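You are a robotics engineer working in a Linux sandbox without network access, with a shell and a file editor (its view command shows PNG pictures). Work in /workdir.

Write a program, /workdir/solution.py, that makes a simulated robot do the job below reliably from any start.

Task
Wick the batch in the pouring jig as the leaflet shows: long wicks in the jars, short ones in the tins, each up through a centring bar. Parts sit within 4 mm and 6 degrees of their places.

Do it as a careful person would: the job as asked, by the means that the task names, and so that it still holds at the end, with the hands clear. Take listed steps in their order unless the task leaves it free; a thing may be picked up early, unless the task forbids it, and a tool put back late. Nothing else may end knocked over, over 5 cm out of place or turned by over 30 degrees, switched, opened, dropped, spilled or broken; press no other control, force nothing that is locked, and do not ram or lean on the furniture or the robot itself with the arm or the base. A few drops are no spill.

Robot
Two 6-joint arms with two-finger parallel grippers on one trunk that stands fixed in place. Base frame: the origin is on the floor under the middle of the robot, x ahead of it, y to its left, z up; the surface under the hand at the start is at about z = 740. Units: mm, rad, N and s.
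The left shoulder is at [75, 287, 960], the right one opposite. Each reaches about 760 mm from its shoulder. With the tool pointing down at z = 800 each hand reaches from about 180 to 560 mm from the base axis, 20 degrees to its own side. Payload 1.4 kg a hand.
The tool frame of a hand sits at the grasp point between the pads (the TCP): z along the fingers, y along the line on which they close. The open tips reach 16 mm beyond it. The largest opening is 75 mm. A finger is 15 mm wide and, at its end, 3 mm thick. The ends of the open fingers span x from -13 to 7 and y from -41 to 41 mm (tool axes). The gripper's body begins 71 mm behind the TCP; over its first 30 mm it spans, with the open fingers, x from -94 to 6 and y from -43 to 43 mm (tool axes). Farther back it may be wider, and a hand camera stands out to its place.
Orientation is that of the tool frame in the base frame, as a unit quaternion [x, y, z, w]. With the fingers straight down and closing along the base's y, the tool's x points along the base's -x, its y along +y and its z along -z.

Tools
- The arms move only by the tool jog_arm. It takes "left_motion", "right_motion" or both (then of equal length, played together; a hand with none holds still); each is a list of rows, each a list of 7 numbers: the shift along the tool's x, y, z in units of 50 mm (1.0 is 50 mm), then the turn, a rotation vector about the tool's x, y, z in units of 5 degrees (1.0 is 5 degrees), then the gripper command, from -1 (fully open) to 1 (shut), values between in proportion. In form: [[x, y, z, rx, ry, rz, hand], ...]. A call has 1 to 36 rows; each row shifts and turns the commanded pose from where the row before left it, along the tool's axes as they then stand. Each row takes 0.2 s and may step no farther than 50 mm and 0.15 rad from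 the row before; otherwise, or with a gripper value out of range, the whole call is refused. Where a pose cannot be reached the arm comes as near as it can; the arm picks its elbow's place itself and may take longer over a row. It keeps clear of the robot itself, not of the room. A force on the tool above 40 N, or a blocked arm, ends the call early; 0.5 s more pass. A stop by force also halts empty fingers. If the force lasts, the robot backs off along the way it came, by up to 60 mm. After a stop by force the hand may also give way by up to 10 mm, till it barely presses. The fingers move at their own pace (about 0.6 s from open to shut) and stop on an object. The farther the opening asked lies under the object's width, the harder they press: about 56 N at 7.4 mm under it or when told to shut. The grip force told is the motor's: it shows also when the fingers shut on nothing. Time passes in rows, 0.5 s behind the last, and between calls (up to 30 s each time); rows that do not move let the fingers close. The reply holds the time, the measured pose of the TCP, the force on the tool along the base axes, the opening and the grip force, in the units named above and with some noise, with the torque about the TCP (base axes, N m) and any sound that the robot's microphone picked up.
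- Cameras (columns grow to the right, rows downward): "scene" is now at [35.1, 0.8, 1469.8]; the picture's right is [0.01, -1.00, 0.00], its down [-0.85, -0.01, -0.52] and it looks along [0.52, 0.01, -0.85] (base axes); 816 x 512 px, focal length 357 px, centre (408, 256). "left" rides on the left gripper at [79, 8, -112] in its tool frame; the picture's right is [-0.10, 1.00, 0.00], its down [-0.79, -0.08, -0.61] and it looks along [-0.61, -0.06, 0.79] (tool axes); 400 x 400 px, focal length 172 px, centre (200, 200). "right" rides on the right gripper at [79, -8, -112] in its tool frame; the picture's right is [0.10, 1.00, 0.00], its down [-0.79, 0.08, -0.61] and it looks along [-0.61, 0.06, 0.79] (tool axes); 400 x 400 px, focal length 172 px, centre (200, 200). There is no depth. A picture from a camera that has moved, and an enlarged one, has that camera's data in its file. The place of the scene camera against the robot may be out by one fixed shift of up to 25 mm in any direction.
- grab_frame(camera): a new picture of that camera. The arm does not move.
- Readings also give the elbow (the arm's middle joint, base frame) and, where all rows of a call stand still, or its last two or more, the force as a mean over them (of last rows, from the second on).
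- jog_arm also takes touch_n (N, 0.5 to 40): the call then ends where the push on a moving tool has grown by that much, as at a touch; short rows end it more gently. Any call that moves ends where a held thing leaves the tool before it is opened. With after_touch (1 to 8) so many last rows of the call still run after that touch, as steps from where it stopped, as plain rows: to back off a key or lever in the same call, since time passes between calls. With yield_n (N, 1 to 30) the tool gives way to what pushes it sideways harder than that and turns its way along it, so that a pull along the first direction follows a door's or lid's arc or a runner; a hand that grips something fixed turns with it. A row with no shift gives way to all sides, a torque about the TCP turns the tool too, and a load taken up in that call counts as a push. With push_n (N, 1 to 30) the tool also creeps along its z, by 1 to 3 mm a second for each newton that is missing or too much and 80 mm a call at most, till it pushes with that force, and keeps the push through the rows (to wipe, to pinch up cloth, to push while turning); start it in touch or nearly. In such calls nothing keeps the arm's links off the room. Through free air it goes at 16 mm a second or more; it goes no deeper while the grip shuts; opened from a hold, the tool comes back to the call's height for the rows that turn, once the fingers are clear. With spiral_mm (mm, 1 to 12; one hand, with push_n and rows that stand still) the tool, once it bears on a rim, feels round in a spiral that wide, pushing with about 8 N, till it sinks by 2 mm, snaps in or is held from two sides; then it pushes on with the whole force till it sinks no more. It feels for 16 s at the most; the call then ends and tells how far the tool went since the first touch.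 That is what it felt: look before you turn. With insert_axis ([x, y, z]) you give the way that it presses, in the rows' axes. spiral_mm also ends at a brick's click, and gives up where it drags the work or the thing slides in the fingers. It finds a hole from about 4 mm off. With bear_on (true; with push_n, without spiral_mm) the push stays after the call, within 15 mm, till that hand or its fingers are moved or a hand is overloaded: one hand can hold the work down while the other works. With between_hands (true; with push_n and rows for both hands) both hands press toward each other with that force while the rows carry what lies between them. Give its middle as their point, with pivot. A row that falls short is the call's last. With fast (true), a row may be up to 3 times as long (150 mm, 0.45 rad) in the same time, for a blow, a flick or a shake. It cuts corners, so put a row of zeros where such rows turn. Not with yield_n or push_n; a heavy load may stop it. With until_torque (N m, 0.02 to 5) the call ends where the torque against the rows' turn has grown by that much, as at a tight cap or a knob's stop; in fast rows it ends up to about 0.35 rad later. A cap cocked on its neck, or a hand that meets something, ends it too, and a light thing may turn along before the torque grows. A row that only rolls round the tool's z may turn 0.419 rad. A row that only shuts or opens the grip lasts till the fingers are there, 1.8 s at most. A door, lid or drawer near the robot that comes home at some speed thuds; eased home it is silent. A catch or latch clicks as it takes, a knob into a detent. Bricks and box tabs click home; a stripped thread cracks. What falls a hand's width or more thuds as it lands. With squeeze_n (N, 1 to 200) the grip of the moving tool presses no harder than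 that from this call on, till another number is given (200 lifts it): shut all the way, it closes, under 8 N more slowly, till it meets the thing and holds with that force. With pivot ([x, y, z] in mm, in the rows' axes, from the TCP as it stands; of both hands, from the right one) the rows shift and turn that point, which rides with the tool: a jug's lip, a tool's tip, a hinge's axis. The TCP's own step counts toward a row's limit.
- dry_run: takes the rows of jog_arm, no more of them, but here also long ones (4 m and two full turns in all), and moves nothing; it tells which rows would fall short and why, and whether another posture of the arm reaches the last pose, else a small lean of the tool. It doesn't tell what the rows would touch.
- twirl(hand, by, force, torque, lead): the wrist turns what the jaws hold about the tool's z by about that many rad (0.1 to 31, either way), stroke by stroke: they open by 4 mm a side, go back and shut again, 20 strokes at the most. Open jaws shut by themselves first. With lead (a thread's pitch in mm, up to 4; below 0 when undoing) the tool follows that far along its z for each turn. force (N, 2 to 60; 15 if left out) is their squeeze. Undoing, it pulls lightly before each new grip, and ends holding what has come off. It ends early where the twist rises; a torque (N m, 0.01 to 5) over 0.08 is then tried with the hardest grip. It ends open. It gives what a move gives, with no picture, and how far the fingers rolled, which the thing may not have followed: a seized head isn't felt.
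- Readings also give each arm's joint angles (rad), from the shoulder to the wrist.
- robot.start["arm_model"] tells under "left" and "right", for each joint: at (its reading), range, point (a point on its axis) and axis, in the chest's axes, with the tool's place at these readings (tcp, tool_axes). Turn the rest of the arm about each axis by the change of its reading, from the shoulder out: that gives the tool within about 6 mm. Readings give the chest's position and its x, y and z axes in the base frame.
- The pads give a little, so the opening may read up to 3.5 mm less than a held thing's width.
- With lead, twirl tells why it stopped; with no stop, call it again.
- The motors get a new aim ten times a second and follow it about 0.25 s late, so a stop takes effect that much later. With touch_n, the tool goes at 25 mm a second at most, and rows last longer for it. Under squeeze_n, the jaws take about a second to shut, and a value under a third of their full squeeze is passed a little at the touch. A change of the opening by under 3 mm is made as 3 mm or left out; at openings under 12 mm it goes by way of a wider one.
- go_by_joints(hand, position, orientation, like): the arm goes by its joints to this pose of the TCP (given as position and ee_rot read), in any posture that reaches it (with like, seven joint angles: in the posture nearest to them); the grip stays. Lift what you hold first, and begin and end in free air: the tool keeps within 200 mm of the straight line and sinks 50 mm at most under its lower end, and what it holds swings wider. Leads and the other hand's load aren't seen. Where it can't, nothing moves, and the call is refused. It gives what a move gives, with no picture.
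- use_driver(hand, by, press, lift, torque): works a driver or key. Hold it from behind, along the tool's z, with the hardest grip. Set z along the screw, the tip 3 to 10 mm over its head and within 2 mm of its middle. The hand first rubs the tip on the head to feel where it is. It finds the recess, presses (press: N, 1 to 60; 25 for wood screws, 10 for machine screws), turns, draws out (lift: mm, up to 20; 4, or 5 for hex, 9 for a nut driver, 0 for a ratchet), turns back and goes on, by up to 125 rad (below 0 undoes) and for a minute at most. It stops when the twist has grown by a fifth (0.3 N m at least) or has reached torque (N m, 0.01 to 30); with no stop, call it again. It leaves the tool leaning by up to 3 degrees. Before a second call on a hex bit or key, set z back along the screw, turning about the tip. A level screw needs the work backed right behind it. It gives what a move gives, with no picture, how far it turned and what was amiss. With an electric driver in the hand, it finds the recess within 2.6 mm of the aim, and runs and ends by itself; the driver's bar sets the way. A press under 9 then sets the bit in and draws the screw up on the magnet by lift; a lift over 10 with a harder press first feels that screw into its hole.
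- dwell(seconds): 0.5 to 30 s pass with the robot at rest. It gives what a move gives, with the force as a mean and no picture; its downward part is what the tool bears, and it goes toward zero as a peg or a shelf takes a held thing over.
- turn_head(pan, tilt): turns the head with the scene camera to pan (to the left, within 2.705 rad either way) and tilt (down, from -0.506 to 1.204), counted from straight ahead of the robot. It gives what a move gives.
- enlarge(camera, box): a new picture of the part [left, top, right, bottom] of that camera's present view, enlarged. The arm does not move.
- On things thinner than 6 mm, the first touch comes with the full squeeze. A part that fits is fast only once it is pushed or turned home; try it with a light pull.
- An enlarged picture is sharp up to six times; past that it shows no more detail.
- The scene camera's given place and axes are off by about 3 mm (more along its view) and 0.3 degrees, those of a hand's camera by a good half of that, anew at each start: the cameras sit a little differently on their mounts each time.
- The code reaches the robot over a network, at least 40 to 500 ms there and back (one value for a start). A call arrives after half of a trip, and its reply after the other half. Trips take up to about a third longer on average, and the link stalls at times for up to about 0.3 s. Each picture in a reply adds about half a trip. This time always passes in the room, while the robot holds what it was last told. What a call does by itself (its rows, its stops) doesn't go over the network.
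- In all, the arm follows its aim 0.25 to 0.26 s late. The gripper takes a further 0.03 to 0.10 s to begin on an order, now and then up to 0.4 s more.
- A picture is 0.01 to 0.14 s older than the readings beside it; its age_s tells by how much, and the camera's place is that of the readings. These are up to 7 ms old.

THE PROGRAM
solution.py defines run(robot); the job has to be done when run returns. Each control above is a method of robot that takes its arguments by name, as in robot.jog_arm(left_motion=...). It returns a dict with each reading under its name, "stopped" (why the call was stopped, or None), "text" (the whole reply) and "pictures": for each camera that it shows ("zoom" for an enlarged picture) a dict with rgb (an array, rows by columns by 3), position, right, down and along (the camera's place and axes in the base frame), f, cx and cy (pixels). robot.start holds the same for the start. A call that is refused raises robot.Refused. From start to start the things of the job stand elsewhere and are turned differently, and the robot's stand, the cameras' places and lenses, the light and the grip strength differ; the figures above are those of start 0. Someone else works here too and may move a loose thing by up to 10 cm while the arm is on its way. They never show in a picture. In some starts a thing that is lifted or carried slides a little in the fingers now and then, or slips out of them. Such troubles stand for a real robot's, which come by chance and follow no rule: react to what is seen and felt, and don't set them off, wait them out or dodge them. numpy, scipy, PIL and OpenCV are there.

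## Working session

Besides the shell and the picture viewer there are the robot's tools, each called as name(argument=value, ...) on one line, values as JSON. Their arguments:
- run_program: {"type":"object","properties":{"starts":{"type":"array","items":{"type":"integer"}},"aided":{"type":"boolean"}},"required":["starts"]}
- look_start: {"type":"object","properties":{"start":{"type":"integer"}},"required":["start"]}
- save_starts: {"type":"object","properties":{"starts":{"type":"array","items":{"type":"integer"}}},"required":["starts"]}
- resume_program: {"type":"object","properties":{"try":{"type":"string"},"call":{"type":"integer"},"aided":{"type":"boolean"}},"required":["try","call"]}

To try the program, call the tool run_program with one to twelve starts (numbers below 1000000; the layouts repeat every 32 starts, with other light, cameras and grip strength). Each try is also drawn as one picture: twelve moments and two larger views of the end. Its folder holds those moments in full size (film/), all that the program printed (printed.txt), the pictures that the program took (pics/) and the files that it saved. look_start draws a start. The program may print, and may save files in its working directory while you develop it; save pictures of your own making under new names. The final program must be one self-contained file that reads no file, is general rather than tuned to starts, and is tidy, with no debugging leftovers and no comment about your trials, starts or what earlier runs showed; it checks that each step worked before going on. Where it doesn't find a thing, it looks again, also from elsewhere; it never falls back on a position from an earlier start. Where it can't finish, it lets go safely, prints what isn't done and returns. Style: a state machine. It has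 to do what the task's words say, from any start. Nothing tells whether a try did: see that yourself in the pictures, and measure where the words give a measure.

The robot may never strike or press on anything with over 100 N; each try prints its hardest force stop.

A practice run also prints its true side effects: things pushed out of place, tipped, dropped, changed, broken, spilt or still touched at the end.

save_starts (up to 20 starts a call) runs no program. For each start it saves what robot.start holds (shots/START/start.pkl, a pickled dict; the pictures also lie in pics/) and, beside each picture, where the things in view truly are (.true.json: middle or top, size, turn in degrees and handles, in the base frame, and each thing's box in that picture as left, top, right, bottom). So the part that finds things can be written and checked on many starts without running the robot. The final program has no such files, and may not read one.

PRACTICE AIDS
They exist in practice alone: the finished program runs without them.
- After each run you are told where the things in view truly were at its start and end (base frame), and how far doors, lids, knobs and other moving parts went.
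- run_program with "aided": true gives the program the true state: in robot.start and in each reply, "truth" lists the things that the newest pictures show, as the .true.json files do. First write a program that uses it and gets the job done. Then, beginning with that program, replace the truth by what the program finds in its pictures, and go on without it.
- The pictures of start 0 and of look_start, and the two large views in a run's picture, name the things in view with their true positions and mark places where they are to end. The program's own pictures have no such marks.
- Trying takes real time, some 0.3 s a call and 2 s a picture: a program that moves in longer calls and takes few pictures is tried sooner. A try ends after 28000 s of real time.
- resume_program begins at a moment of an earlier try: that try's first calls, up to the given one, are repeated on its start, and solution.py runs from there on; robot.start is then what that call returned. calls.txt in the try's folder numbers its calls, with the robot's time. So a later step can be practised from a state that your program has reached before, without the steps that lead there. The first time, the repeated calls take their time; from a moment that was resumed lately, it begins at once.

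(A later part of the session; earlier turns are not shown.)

View /workdir/v/m.png

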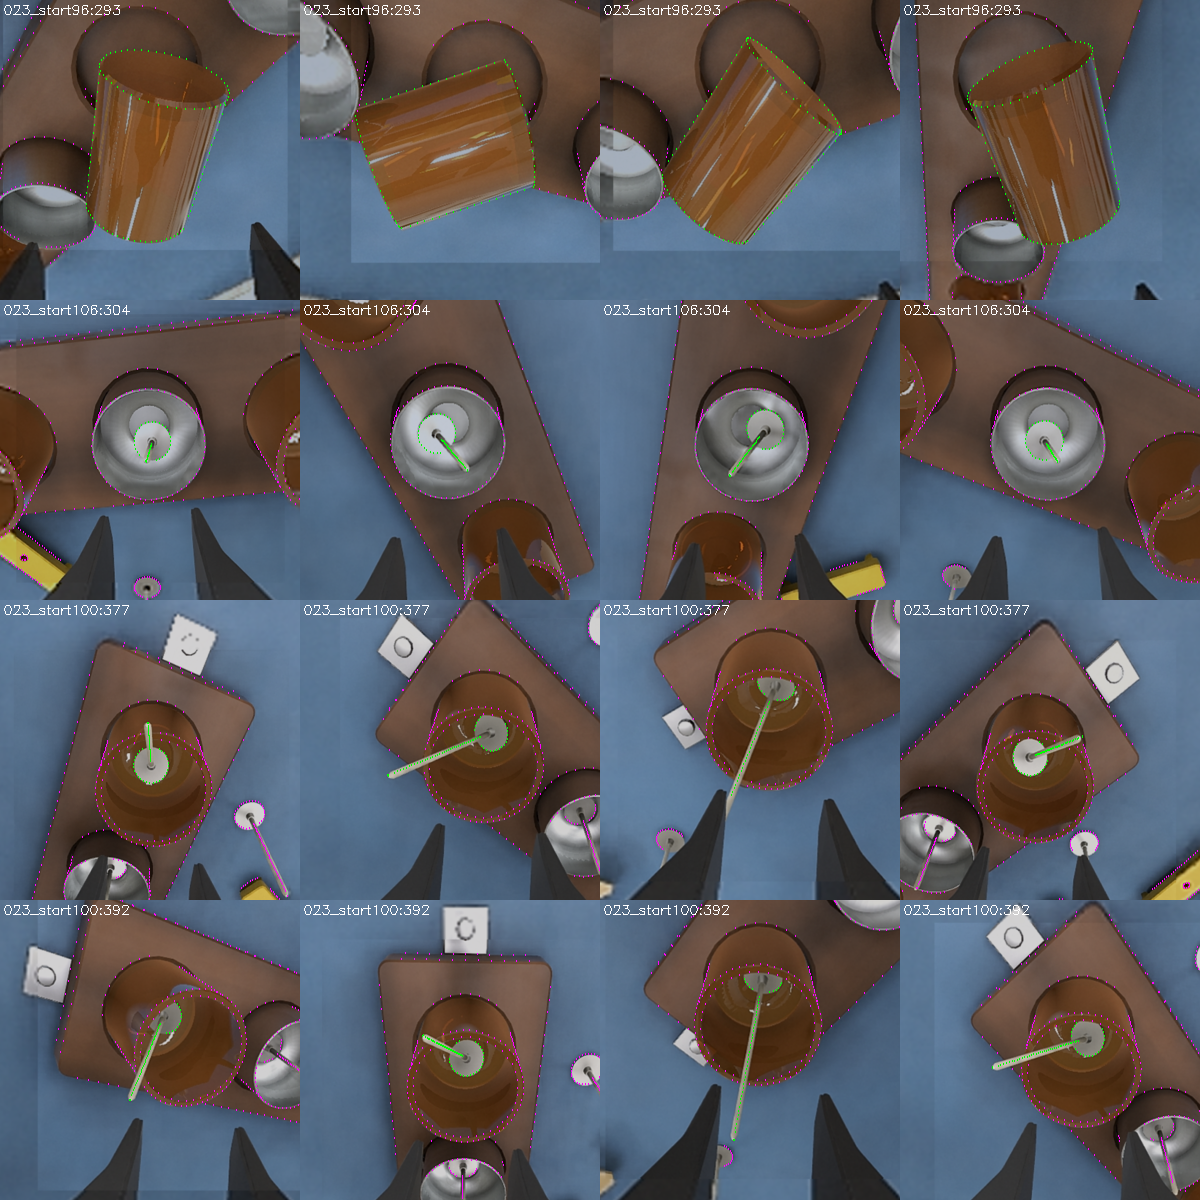

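```bash
cd /workdir && wc -l src/*.py && cat src/60_job.py
```

```text
  195 src/10_geometry.py
  351 src/20_vision.py
  373 src/30_find.py
  329 src/40_arm.py
  193 src/50_plan.py
  579 src/60_job.py
 2020 total
# --------------------------------------------------------------------------------------
# The job
# --------------------------------------------------------------------------------------

STEPS = ((TIN, (1, 3)), (JAR, (0, 2, 4)), (SHORT_WICK, (1, 3)), (LONG_WICK, (0, 2, 4)),
         (BAR, (1, 3)), (BAR, (0, 2, 4)))
HIGH = TABLE + 155
THREAD_AIMS = (-0.5, -3.0, 2.2, -0.5, -5.0)
SEAT_AIMS = 1.1 * np.array([[0, 0, 0], [1, 0, 0], [-1, 0, 0], [0, 1, 0], [0, -1, 0]])
MOST_PICKS, MOST_SETBACKS, MOST_SEARCHES = 40, 12, 60


def layer(kind):
    """Where in a pocket's stack a part of this kind comes."""
    return 0 if kind in VESSELS else 1 if kind in WICKS else 2


def width(kind, by_ends):
    return 2 * (HALF[BAR][not by_ends] if kind == BAR else GIRTH[kind])


def in_fingers(kind, tool, pose):
    """Covariances of a step of a held part: as it was gripped, roughly so, and after sliding in the fingers."""
    lever = np.cross(np.eye(3), pose[:3, 3] - tool[:3, 3]).T
    to_step = np.block([[np.eye(3), lever], [np.zeros((3, 3)), np.eye(3)]]) @ np.kron(np.eye(2), tool[:3, :3])
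    firm = spread(0.3, 0.4, 0.1, 0.7, 1.0, 0) if kind in WICKS else spread(0.6, 0.6, 0.4, 0.7, 1.0, 1.0)
    return (to_step @ firm @ to_step.T, 5 * to_step @ firm @ to_step.T,
            to_step @ spread(2, 0.8, 2, 2, 7, 2) @ to_step.T + spread(0, 0, 5, 0, 0, 0))


def sits_well(part, seat):
    """Whether the part is in its seat, with something to spare."""
    askew = abs(wrap(heading(part.pose) - heading(seat.pose), np.pi)) * (part.kind == BAR)
    return np.linalg.norm(part.middle - seat.middle) < 3.0 and max(lean(part.pose), askew) < np.radians(4.5)


class State(enum.Enum):
    (SURVEY, CALIBRATE, SEARCH, EXAMINE, CHOOSE, APPROACH, GRASP, CARRY, THREAD, SET_DOWN, CHECK, REVIEW,
     FINISH, DONE) = range(14)


class Job:
    """The state machine. Each state does its part, checks it and names the next state."""

    def __init__(self, robot):
        self.robot, self.plate = robot, np.zeros(3)
        self.arms = [Arm(robot, name, self.plate) for name in ('left', 'right')]
        self.jig, self.loose, self.stacks, self.astray = None, [], [[] for _ in range(5)], {}
        self.head_fix, self.head_view, self.failed = frame(), None, []
        self.around = self.cloth = self.cells = self.doubt = None
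        self.calibrated, self.unreviewed = False, list(range(5))
        self.picks = self.setbacks = self.searches = self.tries = 0
        self.arm = self.part = self.take = self.put = self.target = self.pocket = self.hold = self.firm_hold = None

    def run(self):
        state = State.SURVEY
        while state is not State.DONE:
            try:
                state = getattr(self, state.name.lower())()
            except self.robot.Refused as refusal:
                state = State.DONE if state is State.FINISH else self.setback(f'a call was refused: {refusal}')
        for kind, pockets in STEPS:
            for pocket in self.lacking(kind, pockets):
                print(f'Not done: pocket {pocket + 1} has no {kind} in place')

    # What is known of the table

    @property
    def things(self):
        return [self.jig, *self.loose, *itertools.chain(*self.stacks)]

    @property
    def stack(self):
        return [] if self.pocket is None else self.stacks[self.pocket]

    @property
    def wick(self):
        """The wick that the part in hand is to be threaded on."""
        return self.stack[1] if self.part.kind == BAR and self.stack else None

    def obstacles(self, *apart_from, also=()):
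        return Obstacles([thing for thing in [*self.things, *also] if thing not in apart_from],
                         np.vstack([self.around, PLATE + self.plate, SHOULDERS + self.plate]), self.failed)

    def seat(self, kind, pocket):
        """The part as it should end in this pocket."""
        vessel = TIN if pocket % 2 else JAR
        height = SEAT + (0, FLOOR, HEIGHT[vessel] - LUG)[layer(kind)]
        return Thing(kind, self.jig.pose @ frame([0, PITCH * (2 - pocket), height]))

    def seats(self, last):
        """All parts as they should end, up to those of this kind."""
        return [self.seat(kind, pocket) for kind, pockets in STEPS for pocket in pockets if layer(kind) <= layer(last)]

    def cornered(self):
        """The loose parts that are much easier to take now than when the jig has been filled."""
        for part in self.loose:
            if part not in self.astray and footprint_gap(part, self.jig) < 100:
                sooner = [other for other in self.loose if layer(other.kind) < layer(part.kind)]
                later = least_cost(grasps(part, self.arms, self.obstacles(part, *sooner, also=self.seats(part.kind))))
                if later > 2 * DETOUR and later > least_cost(grasps(part, self.arms, self.obstacles(part))) + 1.5 * DETOUR:
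                    yield part

    def missing(self, kind):
        return COUNT[kind] - sum(thing.kind == kind for thing in self.things)

    def take_note(self, parts):
        """Add those of these parts to the loose ones that are still missing and have room to stand."""
        for part in parts:
            if self.missing(part.kind) > 0 and all(footprint_gap(part, other) > -3 for other in self.things):
                self.loose.append(part)

    def take_note_of_toppled(self, view):
        """Once parts have been handled, one that is missing may have fallen over."""
        for kind in (*VESSELS, *WICKS):
            if self.picks and self.missing(kind):
                self.take_note(find_toppled(view, kind, self.things, self.around))

    def lacking(self, kind, pockets):
        return [pocket for pocket in pockets if len(self.stacks[pocket]) <= layer(kind)]

    def next_step(self):
        """The kind of part that the leaflet asks for next, and the pockets that still lack it."""
        for kind, pockets in STEPS:
            if self.lacking(kind, pockets):
                return kind, self.lacking(kind, pockets)
        return None, []

    # Looking

    def turn_head(self, pan):
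        self.robot.turn_head(pan=float(pan), tilt=1.0)
        self.head_view = View([self.robot.grab_frame(camera='scene')['pictures']['scene']])
        self.head_view.tone -= colour_cast(self.head_view)

    def seek_jig(self):
        """Look round for the jig and face it squarely. Gives the view that shows it, if any."""
        for pan in (0.0, 0.7, -0.7):
            self.turn_head(pan)
            guess = guess_jig(self.head_view)
            if guess is not None:
                self.turn_head(heading(guess.pose))
                view = self.look_from_head(guess)
                given, self.jig = view.pose, find_jig(view)
                if self.jig is not None:
                    self.head_fix = view.pose @ inverse(given)
                    self.plate[0] = plate_shift(self.head_view, self.head_fix)
                    for arm in self.arms:
                        arm.base[0] = self.plate[0]
                    return view
        return None

    def look_from_head(self, jig, columns=3, rows=2):
        """A view of the table round the jig from the head, pasted from enlarged tiles."""
        pixels = self.head_view.project(carry(jig.pose, grid([-260, 310], [-520, 500], [0, 100])))
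        low, high = np.maximum(pixels.min(0), 0), np.minimum(pixels.max(0), self.head_view.grain.shape[::-1])
        size = (high - low - 6) / (columns, rows)
        tiles = [self.robot.enlarge(camera='scene', box=np.r_[corner, corner + size + 6].tolist())['pictures']['zoom']
                 for corner in low + size * grid(range(columns), range(rows))]
        view = View(tiles)
        view.pose = self.head_fix @ view.pose
        view.screen(frame(self.plate), PLATE_FACES)
        view.tone -= colour_cast(view)
        return view

    def watch_part(self, close=True):
        """Look at the part from the hand. False if it or one of its neighbours has been moved."""
        part, before = self.part, self.part.position
        view = self.arm.look(carry(part.pose, skin(part.kind)))
        if close and sighting(view, part, self.things) is None:
            return True
        belief = spread(2, 2, 2, 3, 3, 3 * (part.kind == BAR)) if part in self.astray else on_table(part, 3)
        return (self.arm.locate(view, self.things, {part: belief}) and np.linalg.norm(part.position - before) < 9
                and (sighting(view, part, self.things) or 0.0) > (0.55 if close else 0.4)
                and not any(gone(view, thing, self.things) for thing in self.loose))

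    def watch_load(self, *also):
        """Look from the hand: where it is, and how the part sits in it. False if the part is lost."""
        arm, part = self.arm, self.part
        part.pose = arm.pose @ self.hold
        view = arm.look(np.vstack([carry(thing.pose, skin(thing.kind)) for thing in (part, *also)]))
        arm.locate(view, self.things, screens=[part])
        near_recess = part.kind in WICKS and self.stack and np.linalg.norm(part.middle - self.target.middle) < 20
        if not near_recess:
            part.pose = arm.pose @ self.firm_hold
            if refit(view, part, self.things, *in_fingers(part.kind, arm.pose, part.pose)):
                self.firm_hold = inverse(arm.pose) @ part.pose
            self.hold = inverse(arm.pose) @ part.pose
        return self.gripping()

    def watch_placed(self, views):
        """Look from the hand at the part that it has set down, and add to the views. False if it doesn't show."""
        arm, part = self.arm, self.part
        part.pose = self.target.pose
        view = arm.look(carry(part.pose, skin(part.kind)))
        arm.locate(view, self.things, screens=[part])
        views.append(view)
        if self.pocket is None:
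            refit(view, part, self.things, on_table(part, 2), on_table(part, 8))
        elif part.kind in WICKS:
            return len(views) > 1 and pin_down(views, part, self.things)
        else:
            yaw = 3 * (part.kind == BAR)
            refit(view, part, self.things, spread(1, 1, 1, 1, 1, yaw), spread(4, 4, 4, 6, 6, 2 * yaw))
        return sighted(view, part, self.things)

    def threaded(self, view):
        """Whether the view shows the wick, if there is one, coming up through the part."""
        if not self.wick:
            return True
        wick = Thing(self.wick.kind, frame(self.wick.position, swing(UP, unit(self.part.top - self.wick.position))))
        top, others = HEIGHT[wick.kind], [thing for thing in [*self.things, self.part] if thing is not self.wick]
        self.tip_note = stem_share(view, wick, others, top - 22, top - 4, 2.5)
        if (self.tip_note or 0.0) < 0.75:
            return False
        self.wick.pose = wick.pose
        return True

    def vantages(self, arm, point, short=0.0):
        """Poses of the hand over this point or a little short of it, with its camera at different sides."""
        now = heading(arm.pose @ frame(rotation=DOWN))
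        for side in np.radians([70, -70, 140, -140, 30, -30]):
            place = np.r_[point[:2], HIGH] - short * turn('z', now + side)[:, 0]
            poses = (frame(place, hand_axes(now + side, tilt)) for tilt in np.radians([0, 12, 24, 36, 50]))
            yield from itertools.islice((pose for pose in poses if arm.leeway(pose) > 0.05), 1)

    def in_sight(self, eye, points):
        hidden = [thing.hides(eye, points, hollow=False) for thing in self.things]
        return ~np.any([*hidden, blocked(eye - self.plate, points - self.plate, PLATE_FACES)], 0)

    def doubts(self, view):
        """Points of the table round the jig, each with how likely the view has missed a part there."""
        cells = carry(self.jig.pose, grid(np.arange(-260, 311, 15), np.arange(-520, 501, 15), [1]))
        cells = cells[self.in_sight(self.jig.position + 1e5 * UP, cells)]
        doubt = 1 + 40 * np.mean([~self.in_sight(view.eye, cells + side) for side in 8 * compass(4)], 0)
        if self.part is not None:
            doubt += 60 * (np.hypot(*(cells - self.part.position)[:, :2].T) < 130)
        return cells, doubt

    # Moving

    def park(self, arm):
        if arm.aim is not None and not arm.parked:
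            arm.travel(arm.pose_at(PARKED), HIGH, 45)
        if arm.aim is None or not arm.parked:
            arm.go_by_joints(PARKED)

    def bring(self, arm, goal):
        """Take one hand high over the goal, with the other out of its way."""
        for other in self.arms:
            if other is not arm:
                self.park(other)
        if not arm.travel(goal, HIGH, 45):
            return False
        arm.renew_aim()
        return True

    def bring_camera(self, point, short, merit):
        """Take that hand near the point whose camera can get the place of most merit."""
        looks = [(arm, pose) for arm in self.arms for pose in self.vantages(arm, point, short)]
        if not looks:
            return False
        merits = [-pose[2, 2] * merit(carry(pose, arm.mount[:3, 3])) for arm, pose in looks]
        self.arm, pose = looks[np.argmax(merits)]
        self.arm.set_opening(WIDEST)
        return self.bring(self.arm, pose)

    def grasp_now(self):
        """The chosen grasp, on the part as it is now believed to stand."""
        azimuth = self.take.azimuth
        if self.part.kind == BAR:
            azimuth += wrap(heading(self.part.pose) - azimuth, np.pi / 2)
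        return grasp_pose(self.part, azimuth, self.take.style)

    def gripping(self):
        wanted = width(self.part.kind, self.take.style.by_ends)
        return max(wanted - 4, 0.7) < self.arm.opening < wanted + 2.5

    def entry(self):
        """How high over its place the part is when it is about to enter it."""
        if self.pocket is None:
            return 0.0
        below = self.stack[-1] if self.stack else self.jig
        return below.top[2] - self.target.position[2] - LUG * (self.part.kind == BAR)

    def put_now(self, rise=0.0, at=None):
        """The tool's pose that has the part, as it sits in the hand, squarely over its place."""
        axes = grasp_pose(self.target, self.put.azimuth, self.put.style)[:3, :3]
        axes = swing(axes @ self.hold[:3, 2], self.target.pose[:3, 2]) @ axes
        if self.part.kind == BAR:
            axes = turn('z', wrap(heading(self.target.pose) - heading(axes @ self.hold[:3, :3]), np.pi)) @ axes
        place = self.target.position if at is None else np.r_[at[:2], self.target.position[2]]
        return frame(place + rise * UP - axes @ self.hold[:3, 3], axes)

    def lower(self, rise, slack, pace, at=None):
        """Let the part down to this height over its place. False if it stays higher than the slack allows."""
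        goal = self.put_now(rise, at)
        return self.arm.glide(goal, pace, learn=False) and self.arm.miss(goal, self.hold[:3, 3])[2] > -slack

    def poise(self, rise, across=0.7, at=None):
        """Bring the part to rest at this height over its place, with a look shortly before."""
        return (self.lower(rise + 3.5, 8, 10, at) and self.watch_load(self.target)
                and self.arm.settle(self.put_now(rise, at), self.hold[:3, 3], across, 1.8))

    # When a step fails

    def setback(self, reason):
        """Start again from a look at the whole table; a part in hand is dealt with first."""
        if self.hold is not None and self.gripping() and self.tries < len(THREAD_AIMS) + 3:
            return self.try_again(reason)
        self.setbacks += 1
        state = State.SURVEY
        if self.hold is not None:
            reason = reason if self.gripping() else f'the {self.part.kind} has left the fingers'
            if np.hypot(*((self.arm.pose @ self.hold)[:2, 3] - self.target.position[:2])) < 15:
                state = State.CHECK
            self.let_go(self.take.opening)
        print('Setback:', reason)
        return state if self.setbacks < MOST_SETBACKS else State.FINISH

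    def miss(self, reason):
        """A setback before the part is in hand: it is to be found anew, and taken another way."""
        self.failed.append(self.grasp_now())
        self.loose.remove(self.part)
        state = self.setback(reason)
        if self.part in self.astray and state is State.SURVEY:
            self.pocket = self.astray.pop(self.part)
            self.target, state = self.seat(self.part.kind, self.pocket), State.CHECK
        return state

    def try_again(self, reason):
        """Bring the part in hand to its place anew, and after some tries to a free place instead."""
        print('Trying again:', reason)
        self.tries += 1
        if self.tries == len(THREAD_AIMS):
            self.put_aside()
        return State.CARRY

    def put_aside(self):
        key = (self.arm.name, self.take.style)
        stops = [stop for stop in stopovers(self.part, self.cloth, [self.arm], self.obstacles()) if key in stop.grasps]
        if stops:
            stop = min(stops, key=lambda stop: stop.cost + stop.grasps[key].cost)
            self.target, self.put, self.pocket = stop.place, stop.grasps[key], None

    def let_go(self, opening):
        self.hold, self.part.pinched = None, False
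        self.arm.work_fingers(opening)

    # States

    def survey(self):
        """Look over the table from the head. Parts that it cannot see stay where they were known to be."""
        for arm in self.arms:
            self.park(arm)
        view = self.seek_jig() if self.jig is None else self.look_from_head(self.jig)
        if view is None:
            return self.setback('the jig is not in view')
        known, self.loose = self.loose, list(self.astray)
        self.take_note(find_parts(view, self.things))
        self.take_note(part for part in known if not gone(view, part, self.things))
        self.take_note_of_toppled(view)
        self.cells, self.doubt = self.doubts(view)
        if self.calibrated:
            return State.SEARCH
        self.around, self.cloth = surroundings(view, self.things, heading(self.jig.pose))
        return State.CALIBRATE

    def calibrate(self):
        """Let each hand see the jig from a few sides, to learn where it really is."""
        able = []
        for arm in self.arms:
            for back, aside, azimuth, tilt in ((50, 70, -20, 0), (70, 20, -50, 28), (30, 120, 15, 22), (60, 60, -75, 5)):
                pose = arm.within_reach(self.jig.pose @ frame([-back, arm.side * aside, HIGH + 25 - TABLE],
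                                                              hand_axes(*np.radians([arm.side * azimuth, tilt]))))
                if arm.leeway(pose) > 0.05 and self.bring(arm, pose):
                    view = arm.look(carry(arm.pose, grid([0], [-50, 50], [-20, 20])))
                    if arm.mount is arm.given_mount:
                        arm.centre_camera(view)
                    able += [arm] * arm.locate(view, self.things)
            self.park(arm)
        if not able:
            return self.setback('no hand sees the jig')
        self.arms, self.calibrated = [arm for arm in self.arms if arm in able], True
        return State.SEARCH

    def search(self):
        """While a part is missing, look from a hand at the likeliest place that is left."""
        if not (any(map(self.missing, COUNT)) and self.doubt.any() and self.searches < MOST_SEARCHES):
            return State.EXAMINE
        self.searches += 1
        group = max(cKDTree(self.cells).query_ball_point(self.cells, 75), key=lambda group: self.doubt[group].sum())
        cells, doubt = self.cells[group], self.doubt[group]
        self.doubt[group] //= 8
        if self.bring_camera(np.average(cells, 0, doubt), 25, lambda eye: doubt @ self.in_sight(eye, cells)):
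            view = self.arm.look(cells)
            self.arm.locate(view, self.things)
            self.take_note(find_parts(view, self.things))
            self.take_note_of_toppled(view)
            slanting = np.hypot(*(self.cells - view.eye)[:, :2].T) > 60
            self.doubt[slanting & view.sharp(self.cells) & view.shows(self.cells, self.things)] = 0
        return State.SEARCH

    def examine(self):
        """Look along each vessel that lies on its side, to tell its mouth from its foot."""
        for part in [part for part in self.loose if part.toppled and part.kind in VESSELS]:
            def end_on(eye):
                facing = unit(eye - part.middle) @ part.pose[:3, 2]
                end = part.middle + np.sign(facing) * (HEIGHT[part.kind] / 2 + 3) * part.pose[:3, 2]
                return abs(facing) * self.in_sight(eye, end + 20 * np.outer([-1, 0, 1], UP)).mean()

            if self.bring_camera(part.middle, 120, end_on):
                view = self.arm.look(carry(part.pose, skin(part.kind)))
                self.arm.locate(view, self.things, {part: on_table(part, 3)})
                find_mouth(view, part, self.things)
        return State.CHOOSE

    def choose(self):
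        """Pick the next part, its pocket and the grasp; by way of a free place if that is safer."""
        kind, pockets = self.next_step()
        if kind is None:
            return State.REVIEW
        if self.picks == MOST_PICKS:
            return State.FINISH
        parts = [part for part in self.loose if part.kind == kind]
        for part in itertools.islice(self.cornered(), 1):
            parts = [part]
        for part, pocket in self.astray.items():
            kind, parts, pockets = part.kind, [part], [pocket]
        if not parts:
            return self.setback(f'no {kind} is in view')
        takes = {part: grasps(part, self.arms, self.obstacles(part)) for part in parts}
        puts = {pocket: grasps(self.seat(kind, pocket), self.arms,
                               self.obstacles(*self.astray, *self.stacks[pocket] * (kind == BAR)), True)
                for pocket in pockets if parts[0].kind == kind}
        best, self.part, self.pocket = np.inf, parts[0], None
        if puts:
            ways = [[pair_up(takes[part], puts[pocket]) for pocket in pockets] for part in parts]
            costs = np.array([[way[0] for way in row] for row in ways])
            row, column = min(zip(*linear_sum_assignment(np.minimum(costs, 30))), key=lambda cell: costs[cell])
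            self.part, self.pocket, self.target = parts[row], pockets[column], self.seat(kind, pockets[column])
            best, self.take, self.put = ways[row][column]
        onward = puts.get(self.pocket)
        if best > DETOUR + least_cost(takes[self.part]) + (least_cost(onward) if onward else 0):
            later = self.obstacles(self.part, also=[] if onward else self.seats(self.part.kind))
            for stop in stopovers(self.part, self.cloth, self.arms, later):
                cost, take, put = pair_up(takes[self.part], stop.grasps)
                cost += stop.cost + (pair_up(stop.upright_grasps, onward)[0] if onward else least_cost(stop.upright_grasps))
                if cost < best:
                    best, self.take, self.put, self.target, self.pocket = cost, take, put, stop.place, None
        if not np.isfinite(best):
            return self.setback(f'no hand can take the {self.part.kind}')
        self.arm, self.picks = self.take.arm, self.picks + 1
        return State.APPROACH

    def approach(self):
        arm = self.arm
        arm.set_opening(self.take.opening)
        if not self.bring(arm, self.grasp_now()):
            return self.miss('the arm was stopped on its way')
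        if not (self.watch_part(close=False) and arm.glide(hover_pose(self.part, self.grasp_now()), 25)
                and self.watch_part()):
            return self.miss(f'the {self.part.kind} or a thing near it is not where it was')
        return State.GRASP

    def grasp(self):
        arm, part, take = self.arm, self.part, self.take
        room = min(take.gap, (take.opening - width(part.kind, take.style.by_ends)) / 2)
        across, pinch = np.clip(room / 4, 0.6, 1.5), 8 * UP
        over = shifted(hover_pose(part, self.grasp_now()), -12 * UP)
        if not (arm.glide(over, 10) and arm.settle(over, pinch, across, 3)
                and arm.glide(self.grasp_now(), 10, learn=False) and self.watch_part()
                and arm.settle(self.grasp_now(), pinch, 1.5)):
            return self.miss(f'the {part.kind} is not between the fingers')
        arm.work_fingers(0, 10.0 if part.kind in WICKS else 25.0)
        hold = inverse(arm.pose) @ part.pose
        hold[1, 3] -= carry(hold, (inverse(part.pose) @ arm.pose)[2, 3] * UP)[1]
        if not self.gripping():
            self.let_go(take.opening)
            return self.miss(f'the fingers missed the {part.kind}')
        self.loose.remove(part)
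        self.astray.pop(part, None)
        self.hold, self.firm_hold, self.tries, part.pinched = hold, hold, 0, True
        return State.CARRY

    def carry(self):
        """Lift the part and bring it over its place; a bar stops aside, to leave the wick in view."""
        arm, part = self.arm, self.part
        overhang = PLATE_EDGE + self.plate[0] + 12 - carry(arm.pose @ self.hold, skin(part.kind))[:, 0].min()
        if not (arm.glide(shifted(arm.pose, [np.clip(overhang, 0, 25), 0, 25]), 10) and self.watch_load()):
            return self.setback(f'the {part.kind} did not come up')
        obstacles, load = self.obstacles(), faces(carry(self.hold, skin(part.kind)))
        opening, goal = round(arm.opening), self.put_now(self.entry() + 15)
        if self.wick:
            along = self.jig.pose[:3, 1]
            goal = shifted(goal, 28 * along * (-1 if along @ (goal @ arm.mount - goal)[:3, 3] > 0 else 1))
        height, lowest = HIGH + HEIGHT[part.kind], max(arm.pose[2, 3], goal[2, 3], TABLE) + 25 * part.toppled
        while height > lowest and all(
                obstacles.near(pose[:3, 3]).gap(pose, opening, load) > 15 for pose in arm.route(goal, height - 8, 12)):
            height -= 8
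        arrived = arm.travel(goal, height, 25)
        if arrived and self.tries % 2:
            arm.renew_aim()
        if not (arrived and self.watch_load(self.target)):
            return self.setback('the arm was stopped on its way')
        if self.wick:
            return State.THREAD
        if self.stack and not self.poise(self.entry() + 4, 2.0):
            return self.setback(f'the {part.kind} is not over its place')
        return State.SET_DOWN

    def thread(self):
        """Bring the bar's hole down over the wick's tip. Each new try aims a little nearer or farther."""
        arm, wick = self.arm, self.wick
        seen = Thing(wick.kind, wick.pose)
        found = find_tip(arm.view, seen, [thing for thing in self.things if thing is not wick] + [self.part])
        self.tip_note = found, seen.top - wick.top
        if found:
            wick.pose = seen.pose
        sight = unit((wick.top - (self.put_now() @ arm.mount)[:3, 3]) * [1, 1, 0])
        aim, entry = wick.top + THREAD_AIMS[self.tries % len(THREAD_AIMS)] * sight, self.entry()
        if not self.poise(entry + 4, at=aim):
            return self.setback('the bar is not over the wick')
        if not (self.lower(entry - 5, 3.5, 3, aim) and self.lower(entry - 12, 6, 4, aim)):
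            return self.setback('the bar did not go over the wick')
        return State.SET_DOWN

    def set_down(self):
        """Let the part down the last bit. If it catches on a rim, lift it clear and aim a little aside."""
        arm, part = self.arm, self.part
        clear = LUG + 1 if self.wick else 5 if self.stack else self.entry() + 4
        for aim in carry(self.target.pose, SEAT_AIMS[:3] if part.kind == BAR else SEAT_AIMS):
            if not self.poise(clear, at=aim):
                return self.setback(f'the {part.kind} was caught on its way down')
            if self.lower(-2.0, 9 if part.kind in WICKS else 5.7, 3, aim):
                self.let_go(self.put.opening)
                arm.glide(hover_pose(max([self.target, *self.stack], key=lambda thing: thing.top[2]), arm.pose), 10)
                return State.CHECK
        return self.setback(f'the {part.kind} did not come down into its place')

    def check(self):
        """See that the part is where it should be, from other sides if need be."""
        arm, part, views, seen = self.arm, self.part, [], None
        for pose in [None, *itertools.islice(self.vantages(arm, self.target.position), 3)]:
            if (pose is None or arm.travel(pose, HIGH, 45)) and self.watch_placed(views):
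                seen = part.pose
                if self.pocket is None or sits_well(part, self.target) and self.threaded(arm.view):
                    (self.loose if self.pocket is None else self.stack).append(part)
                    return State.CHOOSE
        if seen is None:
            return self.setback(f'the {part.kind} does not show at its place')
        print(f'Trying again: the {part.kind} sits badly')
        part.pose, self.astray[part] = seen, self.pocket
        self.loose.append(part)
        return State.CHOOSE

    def review(self):
        """With the hands clear, see from the head that the bars still sit well; a hand checks any that may not."""
        for arm in self.arms:
            self.park(arm)
        view = self.look_from_head(self.jig)
        while self.unreviewed:
            self.pocket = self.unreviewed.pop()
            self.part, self.target = self.stack.pop(), self.seat(BAR, self.pocket)
            refit(view, self.part, self.things, spread(2, 2, 1, 1, 1, 3))
            if not (sighted(view, self.part, self.things) and sits_well(self.part, self.target)):
                self.bring_camera(self.target.position, 0, lambda eye: 1)
                return State.CHECK
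            self.stack.append(self.part)
        return State.FINISH

    def finish(self):
        for arm in self.arms:
            self.park(arm)
        return State.DONE


def run(robot):
    Job(robot).run()
```

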